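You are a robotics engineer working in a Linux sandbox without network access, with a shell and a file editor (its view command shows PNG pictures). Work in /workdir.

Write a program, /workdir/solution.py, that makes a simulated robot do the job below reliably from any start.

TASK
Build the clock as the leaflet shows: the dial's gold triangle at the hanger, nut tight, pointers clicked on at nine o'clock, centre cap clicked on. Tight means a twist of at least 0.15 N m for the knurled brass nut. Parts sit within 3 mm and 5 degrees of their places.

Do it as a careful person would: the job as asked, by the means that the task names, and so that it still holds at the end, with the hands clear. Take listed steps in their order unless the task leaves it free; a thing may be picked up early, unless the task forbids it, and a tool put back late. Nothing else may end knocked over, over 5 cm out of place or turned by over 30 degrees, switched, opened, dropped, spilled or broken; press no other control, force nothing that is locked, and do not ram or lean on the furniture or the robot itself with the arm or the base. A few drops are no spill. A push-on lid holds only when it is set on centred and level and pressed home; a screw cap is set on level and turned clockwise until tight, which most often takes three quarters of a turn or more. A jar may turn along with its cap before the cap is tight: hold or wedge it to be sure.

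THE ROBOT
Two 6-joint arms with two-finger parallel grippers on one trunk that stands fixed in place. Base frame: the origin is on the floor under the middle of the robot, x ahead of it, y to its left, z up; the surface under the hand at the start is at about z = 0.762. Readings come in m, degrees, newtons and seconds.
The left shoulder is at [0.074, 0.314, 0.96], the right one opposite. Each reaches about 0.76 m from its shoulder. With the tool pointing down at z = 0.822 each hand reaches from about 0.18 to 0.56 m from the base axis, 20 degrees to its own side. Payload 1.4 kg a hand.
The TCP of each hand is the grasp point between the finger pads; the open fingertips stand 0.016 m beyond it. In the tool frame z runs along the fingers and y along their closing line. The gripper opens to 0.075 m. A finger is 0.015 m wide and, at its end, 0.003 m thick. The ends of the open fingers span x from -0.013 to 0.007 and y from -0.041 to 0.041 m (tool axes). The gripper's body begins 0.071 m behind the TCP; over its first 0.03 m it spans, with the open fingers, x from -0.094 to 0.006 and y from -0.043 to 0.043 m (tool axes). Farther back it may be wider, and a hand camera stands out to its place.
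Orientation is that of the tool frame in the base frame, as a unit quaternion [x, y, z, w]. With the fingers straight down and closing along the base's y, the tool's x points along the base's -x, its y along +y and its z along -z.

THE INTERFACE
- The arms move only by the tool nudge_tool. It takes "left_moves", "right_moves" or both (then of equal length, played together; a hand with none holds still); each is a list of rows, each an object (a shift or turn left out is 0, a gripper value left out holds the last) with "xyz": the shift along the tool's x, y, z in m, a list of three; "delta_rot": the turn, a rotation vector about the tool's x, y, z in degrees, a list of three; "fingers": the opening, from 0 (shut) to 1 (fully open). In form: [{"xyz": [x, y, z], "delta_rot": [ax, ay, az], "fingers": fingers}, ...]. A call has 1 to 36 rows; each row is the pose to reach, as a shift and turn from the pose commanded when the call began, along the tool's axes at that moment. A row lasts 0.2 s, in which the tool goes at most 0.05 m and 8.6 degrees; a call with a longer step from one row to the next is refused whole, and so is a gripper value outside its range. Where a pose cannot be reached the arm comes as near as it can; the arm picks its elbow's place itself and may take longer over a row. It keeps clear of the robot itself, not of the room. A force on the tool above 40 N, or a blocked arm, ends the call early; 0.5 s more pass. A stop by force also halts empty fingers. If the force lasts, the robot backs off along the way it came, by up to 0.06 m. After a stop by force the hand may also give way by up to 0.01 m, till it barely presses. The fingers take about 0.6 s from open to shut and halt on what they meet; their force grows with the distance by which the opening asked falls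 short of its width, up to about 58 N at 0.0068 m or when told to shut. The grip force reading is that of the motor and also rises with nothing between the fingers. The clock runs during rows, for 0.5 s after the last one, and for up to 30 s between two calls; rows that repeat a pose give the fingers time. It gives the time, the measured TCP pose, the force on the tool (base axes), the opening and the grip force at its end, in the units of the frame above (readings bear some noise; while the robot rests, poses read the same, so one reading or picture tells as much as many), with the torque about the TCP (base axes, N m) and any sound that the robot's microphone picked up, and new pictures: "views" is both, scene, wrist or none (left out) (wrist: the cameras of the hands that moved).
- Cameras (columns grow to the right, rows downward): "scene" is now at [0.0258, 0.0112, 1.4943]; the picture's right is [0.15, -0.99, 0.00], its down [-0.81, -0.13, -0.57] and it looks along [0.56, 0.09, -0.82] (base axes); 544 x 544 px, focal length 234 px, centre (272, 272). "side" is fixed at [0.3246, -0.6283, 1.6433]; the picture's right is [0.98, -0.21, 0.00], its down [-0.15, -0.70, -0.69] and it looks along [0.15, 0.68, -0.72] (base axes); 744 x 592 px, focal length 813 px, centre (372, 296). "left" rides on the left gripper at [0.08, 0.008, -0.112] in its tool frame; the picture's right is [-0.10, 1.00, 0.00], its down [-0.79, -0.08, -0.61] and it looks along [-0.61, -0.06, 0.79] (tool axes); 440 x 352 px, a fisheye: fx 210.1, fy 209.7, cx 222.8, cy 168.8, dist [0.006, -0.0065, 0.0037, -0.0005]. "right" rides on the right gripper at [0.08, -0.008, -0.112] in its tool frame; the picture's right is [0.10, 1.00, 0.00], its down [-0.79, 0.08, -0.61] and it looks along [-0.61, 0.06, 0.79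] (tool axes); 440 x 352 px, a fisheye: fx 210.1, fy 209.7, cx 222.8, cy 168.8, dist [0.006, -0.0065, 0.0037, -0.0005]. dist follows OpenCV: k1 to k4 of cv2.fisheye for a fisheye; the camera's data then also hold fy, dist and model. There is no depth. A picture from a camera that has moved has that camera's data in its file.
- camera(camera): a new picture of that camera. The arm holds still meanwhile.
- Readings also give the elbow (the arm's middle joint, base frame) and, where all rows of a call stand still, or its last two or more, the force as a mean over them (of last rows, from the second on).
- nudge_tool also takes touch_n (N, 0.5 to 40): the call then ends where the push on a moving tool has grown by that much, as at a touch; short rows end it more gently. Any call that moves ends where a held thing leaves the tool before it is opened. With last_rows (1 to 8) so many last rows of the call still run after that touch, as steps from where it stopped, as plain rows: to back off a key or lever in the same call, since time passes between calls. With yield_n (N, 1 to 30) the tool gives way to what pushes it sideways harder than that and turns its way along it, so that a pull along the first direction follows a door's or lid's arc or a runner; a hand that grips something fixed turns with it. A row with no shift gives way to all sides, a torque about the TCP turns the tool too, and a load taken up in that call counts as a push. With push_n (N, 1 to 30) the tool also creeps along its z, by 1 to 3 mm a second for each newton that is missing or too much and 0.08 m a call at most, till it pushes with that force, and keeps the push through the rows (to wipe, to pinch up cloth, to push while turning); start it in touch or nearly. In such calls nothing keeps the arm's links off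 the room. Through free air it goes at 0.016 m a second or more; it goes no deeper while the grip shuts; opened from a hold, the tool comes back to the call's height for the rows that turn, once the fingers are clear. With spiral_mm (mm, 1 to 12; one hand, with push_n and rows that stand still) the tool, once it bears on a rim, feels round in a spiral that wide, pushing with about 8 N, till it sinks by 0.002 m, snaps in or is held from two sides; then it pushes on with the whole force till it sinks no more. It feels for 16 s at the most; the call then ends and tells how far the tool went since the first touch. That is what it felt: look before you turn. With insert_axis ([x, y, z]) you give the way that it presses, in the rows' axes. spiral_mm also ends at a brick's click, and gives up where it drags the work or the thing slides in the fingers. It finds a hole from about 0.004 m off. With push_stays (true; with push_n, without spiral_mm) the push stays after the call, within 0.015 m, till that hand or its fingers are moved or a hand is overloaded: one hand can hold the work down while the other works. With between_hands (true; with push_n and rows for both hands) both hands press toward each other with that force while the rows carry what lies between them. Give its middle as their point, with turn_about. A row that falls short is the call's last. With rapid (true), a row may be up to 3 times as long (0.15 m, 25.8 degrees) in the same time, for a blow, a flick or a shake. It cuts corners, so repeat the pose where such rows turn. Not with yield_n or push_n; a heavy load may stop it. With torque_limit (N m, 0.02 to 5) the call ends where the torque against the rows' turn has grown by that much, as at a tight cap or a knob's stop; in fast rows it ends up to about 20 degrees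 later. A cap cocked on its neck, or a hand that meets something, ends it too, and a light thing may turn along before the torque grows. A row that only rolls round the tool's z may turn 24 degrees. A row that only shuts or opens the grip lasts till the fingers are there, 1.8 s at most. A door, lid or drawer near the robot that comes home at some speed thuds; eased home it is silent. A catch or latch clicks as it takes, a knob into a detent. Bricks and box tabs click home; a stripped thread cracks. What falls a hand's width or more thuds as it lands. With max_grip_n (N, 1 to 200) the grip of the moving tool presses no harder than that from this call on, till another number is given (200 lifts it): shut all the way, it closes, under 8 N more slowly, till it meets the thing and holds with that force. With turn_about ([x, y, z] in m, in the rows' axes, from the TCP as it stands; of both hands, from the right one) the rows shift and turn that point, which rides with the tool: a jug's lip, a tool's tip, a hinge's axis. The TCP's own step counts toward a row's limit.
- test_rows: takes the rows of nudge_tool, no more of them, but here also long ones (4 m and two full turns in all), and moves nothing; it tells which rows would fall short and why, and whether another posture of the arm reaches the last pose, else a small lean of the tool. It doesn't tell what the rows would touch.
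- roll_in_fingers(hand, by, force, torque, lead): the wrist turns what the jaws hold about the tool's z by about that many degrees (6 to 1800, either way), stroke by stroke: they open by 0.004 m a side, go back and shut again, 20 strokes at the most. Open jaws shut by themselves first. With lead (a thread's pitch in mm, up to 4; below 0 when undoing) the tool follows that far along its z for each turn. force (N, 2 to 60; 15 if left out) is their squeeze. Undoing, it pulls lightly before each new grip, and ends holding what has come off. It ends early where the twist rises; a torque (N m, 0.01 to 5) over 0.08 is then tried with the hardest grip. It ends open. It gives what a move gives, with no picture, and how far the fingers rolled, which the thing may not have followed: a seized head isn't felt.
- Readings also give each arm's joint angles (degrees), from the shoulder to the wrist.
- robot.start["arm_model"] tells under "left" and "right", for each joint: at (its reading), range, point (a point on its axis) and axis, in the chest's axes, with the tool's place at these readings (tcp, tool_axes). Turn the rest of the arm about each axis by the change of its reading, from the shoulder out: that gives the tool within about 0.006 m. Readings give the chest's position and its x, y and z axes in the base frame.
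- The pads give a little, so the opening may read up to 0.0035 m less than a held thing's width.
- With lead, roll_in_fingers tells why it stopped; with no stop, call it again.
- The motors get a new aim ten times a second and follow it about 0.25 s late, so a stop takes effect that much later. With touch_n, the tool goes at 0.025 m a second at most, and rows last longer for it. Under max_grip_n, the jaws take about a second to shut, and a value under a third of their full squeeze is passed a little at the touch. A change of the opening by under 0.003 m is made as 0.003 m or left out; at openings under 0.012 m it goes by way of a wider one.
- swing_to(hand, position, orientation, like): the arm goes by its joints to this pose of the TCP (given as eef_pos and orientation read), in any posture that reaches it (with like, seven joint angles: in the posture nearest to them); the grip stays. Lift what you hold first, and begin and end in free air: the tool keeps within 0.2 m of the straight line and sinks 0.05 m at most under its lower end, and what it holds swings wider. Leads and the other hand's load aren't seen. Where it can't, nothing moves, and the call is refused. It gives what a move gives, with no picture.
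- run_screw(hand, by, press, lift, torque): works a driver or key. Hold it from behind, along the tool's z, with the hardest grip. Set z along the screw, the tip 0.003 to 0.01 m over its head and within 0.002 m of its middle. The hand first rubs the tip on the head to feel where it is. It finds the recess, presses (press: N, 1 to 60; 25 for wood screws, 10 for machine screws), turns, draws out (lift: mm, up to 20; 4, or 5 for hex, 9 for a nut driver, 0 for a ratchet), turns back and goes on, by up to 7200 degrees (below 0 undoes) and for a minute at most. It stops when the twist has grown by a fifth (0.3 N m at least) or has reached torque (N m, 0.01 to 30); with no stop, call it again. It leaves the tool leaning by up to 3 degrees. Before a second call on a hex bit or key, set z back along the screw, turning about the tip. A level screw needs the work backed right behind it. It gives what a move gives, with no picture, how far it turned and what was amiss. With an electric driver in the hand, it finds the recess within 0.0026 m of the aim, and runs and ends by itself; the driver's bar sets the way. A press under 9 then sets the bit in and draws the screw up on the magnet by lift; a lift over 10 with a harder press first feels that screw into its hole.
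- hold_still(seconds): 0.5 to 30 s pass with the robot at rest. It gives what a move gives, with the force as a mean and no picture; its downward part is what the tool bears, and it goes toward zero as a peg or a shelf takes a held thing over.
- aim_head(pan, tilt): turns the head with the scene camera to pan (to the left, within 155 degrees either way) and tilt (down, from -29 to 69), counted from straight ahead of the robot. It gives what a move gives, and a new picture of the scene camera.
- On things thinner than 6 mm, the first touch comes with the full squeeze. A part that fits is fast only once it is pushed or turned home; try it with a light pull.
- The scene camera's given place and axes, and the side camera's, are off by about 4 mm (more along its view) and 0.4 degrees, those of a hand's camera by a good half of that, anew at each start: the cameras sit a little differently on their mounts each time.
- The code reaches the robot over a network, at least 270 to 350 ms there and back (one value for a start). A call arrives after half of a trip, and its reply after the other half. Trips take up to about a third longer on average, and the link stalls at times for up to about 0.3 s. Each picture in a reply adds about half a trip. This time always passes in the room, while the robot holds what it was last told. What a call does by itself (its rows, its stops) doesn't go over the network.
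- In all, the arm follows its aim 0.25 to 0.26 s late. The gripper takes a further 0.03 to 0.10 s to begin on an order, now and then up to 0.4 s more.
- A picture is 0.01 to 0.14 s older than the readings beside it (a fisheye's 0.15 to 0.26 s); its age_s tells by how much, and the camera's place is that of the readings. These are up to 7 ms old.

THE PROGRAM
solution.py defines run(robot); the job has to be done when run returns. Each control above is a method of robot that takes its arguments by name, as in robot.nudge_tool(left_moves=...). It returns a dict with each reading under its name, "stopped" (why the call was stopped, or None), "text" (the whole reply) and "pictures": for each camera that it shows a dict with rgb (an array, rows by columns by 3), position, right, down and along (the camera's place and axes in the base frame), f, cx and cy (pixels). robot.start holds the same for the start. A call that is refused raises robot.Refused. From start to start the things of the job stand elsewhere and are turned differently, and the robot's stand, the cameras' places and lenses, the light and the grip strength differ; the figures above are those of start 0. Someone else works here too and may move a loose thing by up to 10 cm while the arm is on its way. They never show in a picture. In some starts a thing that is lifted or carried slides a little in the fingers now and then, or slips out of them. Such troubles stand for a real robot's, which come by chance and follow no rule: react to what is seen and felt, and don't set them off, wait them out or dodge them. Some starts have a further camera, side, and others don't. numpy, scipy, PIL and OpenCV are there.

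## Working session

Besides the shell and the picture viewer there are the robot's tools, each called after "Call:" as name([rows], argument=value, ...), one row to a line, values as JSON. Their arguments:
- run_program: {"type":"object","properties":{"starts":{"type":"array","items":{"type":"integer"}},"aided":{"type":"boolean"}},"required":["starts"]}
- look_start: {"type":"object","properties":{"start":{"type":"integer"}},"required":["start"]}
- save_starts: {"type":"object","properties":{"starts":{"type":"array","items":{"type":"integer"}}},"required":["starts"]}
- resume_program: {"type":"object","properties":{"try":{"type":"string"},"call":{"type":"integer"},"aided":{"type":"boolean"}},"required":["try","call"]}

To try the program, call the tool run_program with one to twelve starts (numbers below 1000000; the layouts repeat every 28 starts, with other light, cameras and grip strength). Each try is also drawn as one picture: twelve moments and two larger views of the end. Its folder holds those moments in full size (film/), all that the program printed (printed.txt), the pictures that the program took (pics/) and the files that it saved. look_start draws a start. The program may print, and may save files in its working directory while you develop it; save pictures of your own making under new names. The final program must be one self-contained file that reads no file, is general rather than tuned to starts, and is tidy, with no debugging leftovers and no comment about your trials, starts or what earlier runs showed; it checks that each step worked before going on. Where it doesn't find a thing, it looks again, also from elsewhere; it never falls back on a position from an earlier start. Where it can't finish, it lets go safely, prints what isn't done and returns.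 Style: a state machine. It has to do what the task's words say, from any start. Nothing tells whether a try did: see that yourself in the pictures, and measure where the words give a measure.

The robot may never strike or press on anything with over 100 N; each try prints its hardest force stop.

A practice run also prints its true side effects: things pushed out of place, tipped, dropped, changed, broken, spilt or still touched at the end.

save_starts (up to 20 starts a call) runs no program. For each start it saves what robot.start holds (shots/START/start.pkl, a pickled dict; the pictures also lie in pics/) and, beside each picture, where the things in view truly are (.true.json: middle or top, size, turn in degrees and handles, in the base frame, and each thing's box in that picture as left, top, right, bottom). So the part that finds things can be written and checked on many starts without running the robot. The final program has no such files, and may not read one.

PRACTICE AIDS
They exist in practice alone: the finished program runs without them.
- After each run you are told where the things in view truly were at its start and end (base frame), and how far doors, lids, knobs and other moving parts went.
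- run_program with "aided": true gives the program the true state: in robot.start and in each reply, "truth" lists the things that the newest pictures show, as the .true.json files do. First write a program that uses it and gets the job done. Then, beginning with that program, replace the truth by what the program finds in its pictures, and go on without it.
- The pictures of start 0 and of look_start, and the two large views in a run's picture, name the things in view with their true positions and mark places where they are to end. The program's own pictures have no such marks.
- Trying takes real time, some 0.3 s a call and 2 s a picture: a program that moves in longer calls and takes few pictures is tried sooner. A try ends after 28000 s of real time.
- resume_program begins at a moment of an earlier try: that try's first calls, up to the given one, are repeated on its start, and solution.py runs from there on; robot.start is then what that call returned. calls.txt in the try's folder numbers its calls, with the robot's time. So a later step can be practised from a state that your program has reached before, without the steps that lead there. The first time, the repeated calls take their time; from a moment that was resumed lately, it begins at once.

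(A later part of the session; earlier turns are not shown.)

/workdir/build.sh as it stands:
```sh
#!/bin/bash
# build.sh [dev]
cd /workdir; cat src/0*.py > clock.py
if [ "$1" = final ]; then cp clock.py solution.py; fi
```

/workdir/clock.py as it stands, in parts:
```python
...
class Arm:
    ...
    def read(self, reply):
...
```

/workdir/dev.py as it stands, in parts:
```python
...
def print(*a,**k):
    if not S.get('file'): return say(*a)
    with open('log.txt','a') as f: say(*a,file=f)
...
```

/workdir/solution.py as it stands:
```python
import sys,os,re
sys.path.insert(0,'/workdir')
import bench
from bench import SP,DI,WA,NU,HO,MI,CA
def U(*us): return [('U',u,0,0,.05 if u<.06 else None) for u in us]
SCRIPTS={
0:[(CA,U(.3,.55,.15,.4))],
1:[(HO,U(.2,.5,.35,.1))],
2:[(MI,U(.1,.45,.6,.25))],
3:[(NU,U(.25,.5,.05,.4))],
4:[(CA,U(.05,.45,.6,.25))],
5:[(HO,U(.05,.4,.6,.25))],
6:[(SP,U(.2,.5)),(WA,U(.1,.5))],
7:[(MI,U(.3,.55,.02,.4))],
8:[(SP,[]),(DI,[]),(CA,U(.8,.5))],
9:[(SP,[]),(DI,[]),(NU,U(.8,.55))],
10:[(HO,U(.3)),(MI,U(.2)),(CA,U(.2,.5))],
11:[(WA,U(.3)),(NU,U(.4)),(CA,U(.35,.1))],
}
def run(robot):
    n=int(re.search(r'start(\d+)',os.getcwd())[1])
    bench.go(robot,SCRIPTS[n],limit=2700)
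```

```bash
cd /workdir && cat src/03_pictures.py
```

```text
# ---------------------------------------------------------------- pictures

COLOURS = {'table': (1, 1, 1), 'steel': (1, 1, 1), 'white': (1, 1, 1), 'wood': (1, 0.79, 0.5),
           'shaded wood': (1, 0.79, 0.5), 'brass': (1, 0.68, 0.12), 'resin': (0.15, 0.6, 0.72),
           'black': (0, 0, 0), 'robot': (0, 0, 0)}
MATERIALS = list(COLOURS)


def contrast(inside, outside):
    """Weights on red, green and blue that tell one material from another; zero if none do."""
    a, b = np.array(COLOURS[inside], float), np.array(COLOURS[outside], float)
    if (inside, outside) == ('wood', 'shaded wood'):
        return np.array([0.7, 0.3, 0])
    if (inside, outside) == ('shaded wood', 'table'):
        return np.array([0, 0, -1.0])
    if outside == 'robot' or np.allclose(a, b):
        return np.zeros(3)
    if not a.any() or not b.any():
        return unit(a) - unit(b)
    if {inside, outside} == {'brass', 'resin'}:
        return np.array([0.6, 0.15, -0.75]) * (1 if inside == 'brass' else -1)
    if 'resin' in (inside, outside):
        return np.array([-1.0 if inside == 'resin' else 1.0, 0, 0])
    return unit(a - (a @ unit(b)) * unit(b))


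CONTRAST = np.array([[contrast(a, b) for b in MATERIALS] for a in MATERIALS])


class Shot:
    """A picture with its camera model; colours are balanced on a part known to be grey."""

    def __init__(self, picture):
        rgb = np.asarray(picture['rgb'], np.float32)
        self.dist = picture.get('dist')
        self.focal = np.array([picture['f'], picture.get('fy', picture['f'])])
        self.centre = np.array([picture['cx'], picture['cy']]) - 0.5
        u, _, vt = np.linalg.svd(np.array([picture['right'], picture['down'], picture['along']]).T)
        self.pose = frame(picture['position'], u @ vt)
        if self.dist is None:
            grey = np.median(rgb[136:-136, 136:-136].reshape(-1, 3), 0)
        else:
            grey = rgb[285:345, 170:270].reshape(-1, 3).mean(0)   # the gripper's body
        self.rgb = rgb * (grey.mean() / np.maximum(grey, 1)).astype(np.float32)
        self.light = 255 * (self.rgb / 255) ** 2.2

    def bend(self, angle):
        return 1 + sum(k * angle ** (2 * i + 2) for i, k in enumerate(self.dist))

    def project(self, X):
        """Pixels of points given in the camera's frame."""
        if self.dist is None:
            return X[..., :2] / np.maximum(X[..., 2:], 1e-3) * self.focal + self.centre
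        radius = np.maximum(np.hypot(X[..., 0], X[..., 1]), 1e-12)
        angle = np.arctan2(radius, X[..., 2])
        return X[..., :2] * (angle * self.bend(angle) / radius)[..., None] * self.focal + self.centre

    def ray(self, pixel):
        flat = (pixel - self.centre) / self.focal
        if self.dist is None:
            return unit(np.r_[flat, 1])
        angle = radius = np.linalg.norm(flat)
        for _ in range(5):
            angle = radius / self.bend(angle)
        return np.r_[unit(flat) * np.sin(angle), np.cos(angle)]

    def inside(self, pixels, margin=4):
        within = ((pixels > margin) & (pixels < np.array(self.rgb.shape[1::-1]) - 1 - margin)).all(-1)
        if self.dist is not None:
            within &= np.linalg.norm(pixels - self.centre, axis=-1) < 222 - margin
        return within


def sample(image, pixels):
    """Interpolated values of an image at a two-dimensional array of pixels."""
    pixels = pixels.astype(np.float32)
    return cv2.remap(image, pixels[..., 0], pixels[..., 1], cv2.INTER_LINEAR, borderMode=cv2.BORDER_REPLICATE)


def placed(bodies, T):
    """Bodies, each with its pose, moved by T."""
    return [(solid, T @ pose) for solid, pose in bodies]


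def at_origin(solids):
    return [(solid, np.eye(4)) for solid in solids]


def cast(bodies, rays):
    """First body (in the camera's frame) on each ray, -1 for none, and its distance."""
    distances = np.array([solid.hit(inv(T)[:3, 3], rays @ T[:3, :3]) for solid, T in bodies])
    nearest = distances.min(0)
    return np.where(np.isfinite(nearest), distances.argmin(0), -1), nearest


def corners(bodies):
    return np.vstack([apply(T, solid.points) for solid, T in bodies])


def silhouette(shot, bodies, window):
    """The pixels of a window (rows, columns) that bodies in the camera's frame cover."""
    rows, columns = window
    mask = np.zeros(shot.rgb[window].shape[:2], np.uint8)
    for solid, T in bodies:
        if apply(T, solid.middle)[2] > 0:
            pixels = shot.project(apply(T, solid.points)) - (columns.start, rows.start)
            cv2.fillConvexPoly(mask, cv2.convexHull(np.round(8 * pixels).astype(np.int32)), 1, shift=3)
    return mask


def visible_edges(shot, bodies, T, others, spacing=2.0):
    """Outline points of a model that should show as clear edges, with normals, colour weights and owners."""
    pixel = 1 / shot.focal[0]
    points, normals, owners = [], [], []
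    for i, (solid, pose) in enumerate(bodies):
        p, n = solid.outline(inv(T @ pose)[:3, 3], spacing * pixel * (1 if solid.size < 0.04 else 1.5))
        points.append(apply(pose, p))
        normals.append(n @ pose[:3, :3].T)
        owners.append(np.full(len(p), i))
    points, normals, owners = np.vstack(points), np.vstack(normals), np.concatenate(owners)
    keep = shot.inside(shot.project(apply(T, points)))
    points, normals, owners = points[keep], normals[keep], owners[keep]
    scene = placed(bodies, T) + list(others)
    materials = np.array([MATERIALS.index(solid.material) for solid, _ in scene] + [MATERIALS.index('table')])
    rays, outward = unit(apply(T, points)), normals @ T[:3, :3].T
    hits = cast(scene, unit(np.vstack([rays + outward * pixel * k for k in (-0.3, -2, 0.4, 2)])))[0].reshape(4, -1)
    seen = materials[hits]
    weights = CONTRAST[materials[owners], seen[2]]
    keep = (hits[0] == owners) & (seen[1] == materials[owners]) & (seen[2] == seen[3]) & weights.any(1)
    return points[keep], normals[keep], weights[keep], owners[keep]


def picture_normals(shot, T, points, normals):
    X, outward = apply(T, points), normals @ T[:3, :3].T
    pixels = shot.project(X)
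    tangent = unit(shot.project(X + 1e-4 * np.cross(unit(X), outward)) - pixels)
    across = np.c_[-tangent[:, 1], tangent[:, 0]]
    return pixels, across * np.sign(np.sum(across * (shot.project(X + 1e-4 * outward) - pixels), 1))[:, None]


def find_edges(shot, pixels, across, weights, reach):
    """Offset and strength of the best edge along each normal; its exact place is read in linear light."""
    steps = np.arange(-reach - 2, reach + 2.01, 0.5)
    lines = pixels[:, None] + across[:, None] * steps[None, :, None]
    along = np.c_[-across[:, 1], across[:, 0]][:, None]

    def slopes(image):
        profile = sum(np.einsum('ntc,nc->nt', sample(image, lines + k * along), weights) for k in (-0.7, 0, 0.7))
        return -2 * gaussian_filter1d(profile / 3, 1.3, axis=1, order=1, mode='nearest')

    strength, slope = slopes(shot.rgb), slopes(shot.light)
    score = strength * np.exp(-0.5 * (steps / (1.5 * reach)) ** 2)
    score[:, :3] = score[:, -3:] = -1e9
    i, row = score.argmax(1), np.arange(len(pixels))
    strength = strength[row, i]
    for _ in range(3):
        climb = (slope[row, i + 1] > slope[row, i]).astype(int) - (slope[row, i - 1] > slope[row, i])
        i = np.clip(i + climb, 2, len(steps) - 3)
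    a, b, c = slope[row, i - 1], slope[row, i], slope[row, i + 1]
    offset = steps[i] + 0.25 * np.clip((a - c) / np.minimum(a - 2 * b + c, -1e-6), -1, 1)
    return offset, np.where((b >= a) & (b >= c), strength, 0)


def find_dots(shot, dots, T, others, reach):
    """The gold dots that show, and their middles in the picture."""
    pixels = shot.project(apply(T, dots))
    clear = shot.inside(pixels, 8)
    for step in ([1, 0, 0], [-1, 0, 0], [0, 1, 0], [0, -1, 0]):
        X = apply(T, dots + 0.005 * np.array(step))
        clear &= cast(others, unit(X))[1] > np.linalg.norm(X, axis=1)
    spread = np.stack([shot.project(apply(T, dots + step)) - pixels for step in np.eye(3)[:2] * 0.004], -1)
    shape = np.linalg.inv(spread @ spread.transpose(0, 2, 1) + 4 * np.eye(2))
    grid = np.mgrid[-8:8.1:0.5, -8:8.1:0.5].reshape(2, -1).T
    window = np.clip(3 - 2 * np.einsum('gi,nij,gj->ng', grid, shape, grid), 0, 1)
    for mask in [np.linalg.norm(grid, axis=1) < reach + 2] + [window] * 3:
        gold = np.maximum(sample(shot.rgb, pixels[:, None] + grid) @ [0.4, 0.6, -1] - 4, 0)
        weight = gold ** 1.5 * mask
        pixels = pixels + weight @ grid / (weight.sum(1)[:, None] + 1e-6)
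    clear &= gold[:, len(grid) // 2] > 10
    return dots[clear], pixels[clear]


def search(shot, bodies, T, others, degrees):
    """Pose within some degrees of the view whose outline lies best on the picture's edges."""
    points, normals, weights, _ = visible_edges(shot, bodies, T, others, spacing=4)
    if len(points) < 10:
        return T
    across = picture_normals(shot, T, points, normals)[1]
    smooth = cv2.GaussianBlur(shot.rgb, (0, 0), 1.5)
    middle = apply(T, points).mean(0)
    count = int(np.radians(degrees) * shot.focal[0] / 2)
    shifts = np.mgrid[-count:count + 1, -count:count + 1].reshape(2, -1).T * 2.0
    highest, found = -np.inf, T
    for roll in np.radians(np.linspace(-degrees, degrees, 7)):
        for scale in (0.94, 1, 1.06):
            tried = shifted(turned(T, ORIGIN, rotation(unit(middle) * roll)), middle * (scale - 1))
            pixels = shot.project(apply(tried, points))
            inner, outer = (sample(smooth, pixels + k * across + shifts[:, None]) for k in (-2, 2))
            scores = np.tanh(np.einsum('snc,nc->sn', inner - outer, weights) / 15).mean(1)
            if scores.max() > highest:
                highest, centre = scores.max(), pixels.mean(0)
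                swing = np.cross(shot.ray(centre), shot.ray(centre + shifts[scores.argmax()]))
                found = turned(tried, ORIGIN, rotation(swing))
    return found


def belief(shift, degrees, axes=np.eye(3)):
    """Information matrix of a pose known to these standard deviations along and about the axes."""
    deviations = np.r_[np.broadcast_to(shift, 3), np.radians(np.broadcast_to(degrees, 3))]
    both = np.kron(np.eye(2), axes)
    return both @ np.diag(deviations ** -2.0) @ both.T


class Fit:
    """The pose of a model in the camera's frame, fitted to a picture's edges from a first guess.

    prior is the belief in the guess, about pivot; share is the part of the outline that was found.
    """

    def __init__(self, shot, bodies, guess, others, prior, pivot=None, reaches=(6, 4, 2.5, 2, 2), dots=None):
        self.pose, self.share, self.found, self.owners = guess, 0.0, np.zeros(0, bool), np.zeros(0, int)
        self.information = prior
        pivot = guess[:3, 3] if pivot is None else pivot
        for reach in reaches:
            points, normals, weights, owners = visible_edges(shot, bodies, self.pose, others)
            if len(points) < 6:
                return
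            pixels, across = picture_normals(shot, self.pose, points, normals)
            offset, strength = find_edges(shot, pixels, across, weights, reach)
            goals, trust = pixels + across * offset[:, None], np.clip((strength - 1.5) / 4, 0, 1)
            if dots is not None:
                shown, middles = find_dots(shot, dots, self.pose, placed(bodies[1:], self.pose) + others, reach)
                points, goals = np.vstack([points, shown, shown]), np.vstack([goals, middles, middles])
                across = np.vstack([across, np.repeat(np.eye(2), len(shown), 0)])
                trust, owners = np.r_[trust, [6] * 2 * len(shown)], np.r_[owners, [-1] * 2 * len(shown)]
            for scale in (reach, reach / 2, max(reach / 3, 0.8), max(reach / 4, 0.8)):
                X = apply(self.pose, points)
                pixels = shot.project(X)
                misses = np.sum((goals - pixels) * across, 1)
                slopes = np.stack([np.sum((shot.project(X + 1e-5 * e) - pixels) * across, 1)
                                   for e in np.eye(3)], 1) / 1e-5
                J = np.c_[slopes, np.cross(X - pivot, slopes)]
                weight = 4 * trust / (1 + (misses / scale) ** 2) ** 2
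                moved = self.pose @ inv(guess)
                drift = np.r_[apply(moved, pivot) - pivot, rotation_vector(moved[:3, :3])]
                self.information = J.T @ (J * weight[:, None]) + prior
                step = np.linalg.solve(self.information, J.T @ (weight * misses) - prior @ drift)
                self.pose = shifted(turned(self.pose, pivot, rotation(step[3:])), step[:3])
        misses = np.sum((goals - shot.project(apply(self.pose, points))) * across, 1)
        self.points, self.owners, self.found = points, owners, (np.abs(misses) < 1) & (trust > 0.3)
        self.share = self.found.sum() / max(len(points), 12)


def triangle_angle(shot, T):
    """Where the gold triangle lies on a dial at pose T (camera's frame), and how well the pattern matches."""
    angles, radii = np.radians(np.arange(0, 360, 0.5)), np.arange(0.052, 0.074, 0.001)[:, None]
    x, y = radii * np.cos(angles), radii * np.sin(angles)
    pixels = shot.project(apply(T, np.stack([x, y, np.full_like(x, DIAL_THICKNESS)], -1)))
    colours = sample(shot.rgb, pixels)
    gold = np.clip(6 * (colours[..., 0] - colours[..., 2]) / (colours.sum(-1) + 30), 0, 1) * shot.inside(pixels)
    pattern = np.clip(((x - 0.0535) * 0.55 - np.abs(y)) / 0.001 + 0.5, 0, 1)
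    for hour, (dx, dy, _) in enumerate(DIAL_DOTS, 1):
        pattern += np.exp(-((x - dx) ** 2 + (y - dy) ** 2) / (2 * (0.002 if hour % 3 else 0.003) ** 2))
    pattern -= pattern.mean(1, keepdims=True)
    match = np.fft.irfft((np.fft.rfft(gold) * np.conj(np.fft.rfft(pattern))).sum(0))
    return wrap(np.degrees(angles[match.argmax()])), match.max() / (pattern ** 2).sum()



def likeness(shot, material):
    """How much each pixel looks like black plastic, or like brass, against what is round it; 1 is just enough."""
    rgb = cv2.GaussianBlur(shot.rgb, (0, 0), 0.7)
    if material == 'black':
        around = cv2.medianBlur(np.clip(rgb.max(-1), 1, 255).astype(np.uint8), 71)
        return (1 - (2 * rgb.max(-1) - rgb.min(-1)) / around) / 0.28
    around = cv2.medianBlur((255 * np.clip(warmth(rgb), 0.06, 1)).astype(np.uint8), 51)
    return (warmth(rgb) - cv2.dilate(around, np.ones((21, 21))) / 255) / 0.08


def warmth(rgb):
    return (rgb[..., 0] - rgb[..., 2]) / (rgb[..., 0] + rgb[..., 2] + 20)


class Stain:
    """A patch of one colour in a picture, given by its contour; free marks the pixels that tell anything."""

    SHIFT = 10    # pixels by which a silhouette may be moved to fit

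    def __init__(self, shot, contour, free):
        x, y, width, height = cv2.boundingRect(contour)
        filled = cv2.drawContours(np.zeros(free.shape, np.uint8), [contour], 0, 1, cv2.FILLED) * free
        self.shot, self.area, self.middle = shot, filled.sum(), np.argwhere(filled).mean(0)[::-1]
        self.window = slice(max(y - 30, 0), y + height + 30), slice(max(x - 30, 0), x + width + 30)
        self.images = [np.pad(image[self.window], self.SHIFT).astype(np.float32) for image in (filled, free)]

    def match(self, solids, T):
        """How well solids at about pose T (camera's frame) can cover just this patch, from 0 to 1, and their pose."""
        shape = silhouette(self.shot, placed(at_origin(solids), T), self.window).astype(np.float32)
        shared, shown = (cv2.matchTemplate(image, shape, cv2.TM_CCORR) for image in self.images)
        overlap = shared / (self.area + np.maximum(shown, 0.5 * shape.sum()) - shared)
        row, column = np.unravel_index(overlap.argmax(), overlap.shape)
        swing = np.cross(self.shot.ray(self.middle), self.shot.ray(self.middle + (column, row) - self.SHIFT))
        return overlap.max(), shifted(T, np.cross(swing, T[:3, 3]))
```

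```bash
cd /workdir && python3 - <<'EOF'
import re,glob
for f in glob.glob('src/*.py'):
    s=open(f).read(); t=re.sub(r'\n{4,}','\n\n\n',s)
    if t!=s: open(f,'w').write(t); print(f)
EOF
./build.sh final && rm -rf src_v043 && cp -r src src_v043 && cp clock.py clock043.py && python3 - <<'EOF'
import re
s=open('/workdir/solution.py').read(); compile(s,'s','exec'); print(len(s.split('\n')),len(re.findall(r'\n\n\n\n',s)), max(map(len,s.split('\n'))))
EOF
timeout 200 python3 mock.py 12 | cut -c1-200
```

```text
src/07_parts.py
src/03_pictures.py
2258 0 119
12 y0.06 The clock is built. calls 359 near 0.103 sw sp:l26/-27 wa:l26/-27 nu:r36/37 sw:l[ 28.  23. -82.] ho:r36/45 mi:r36/35 ca:l32/-27 | minJ3 ('thho', ('r', 54, 55)) cond ('fenu', ('r', 92, 44)) 24
```

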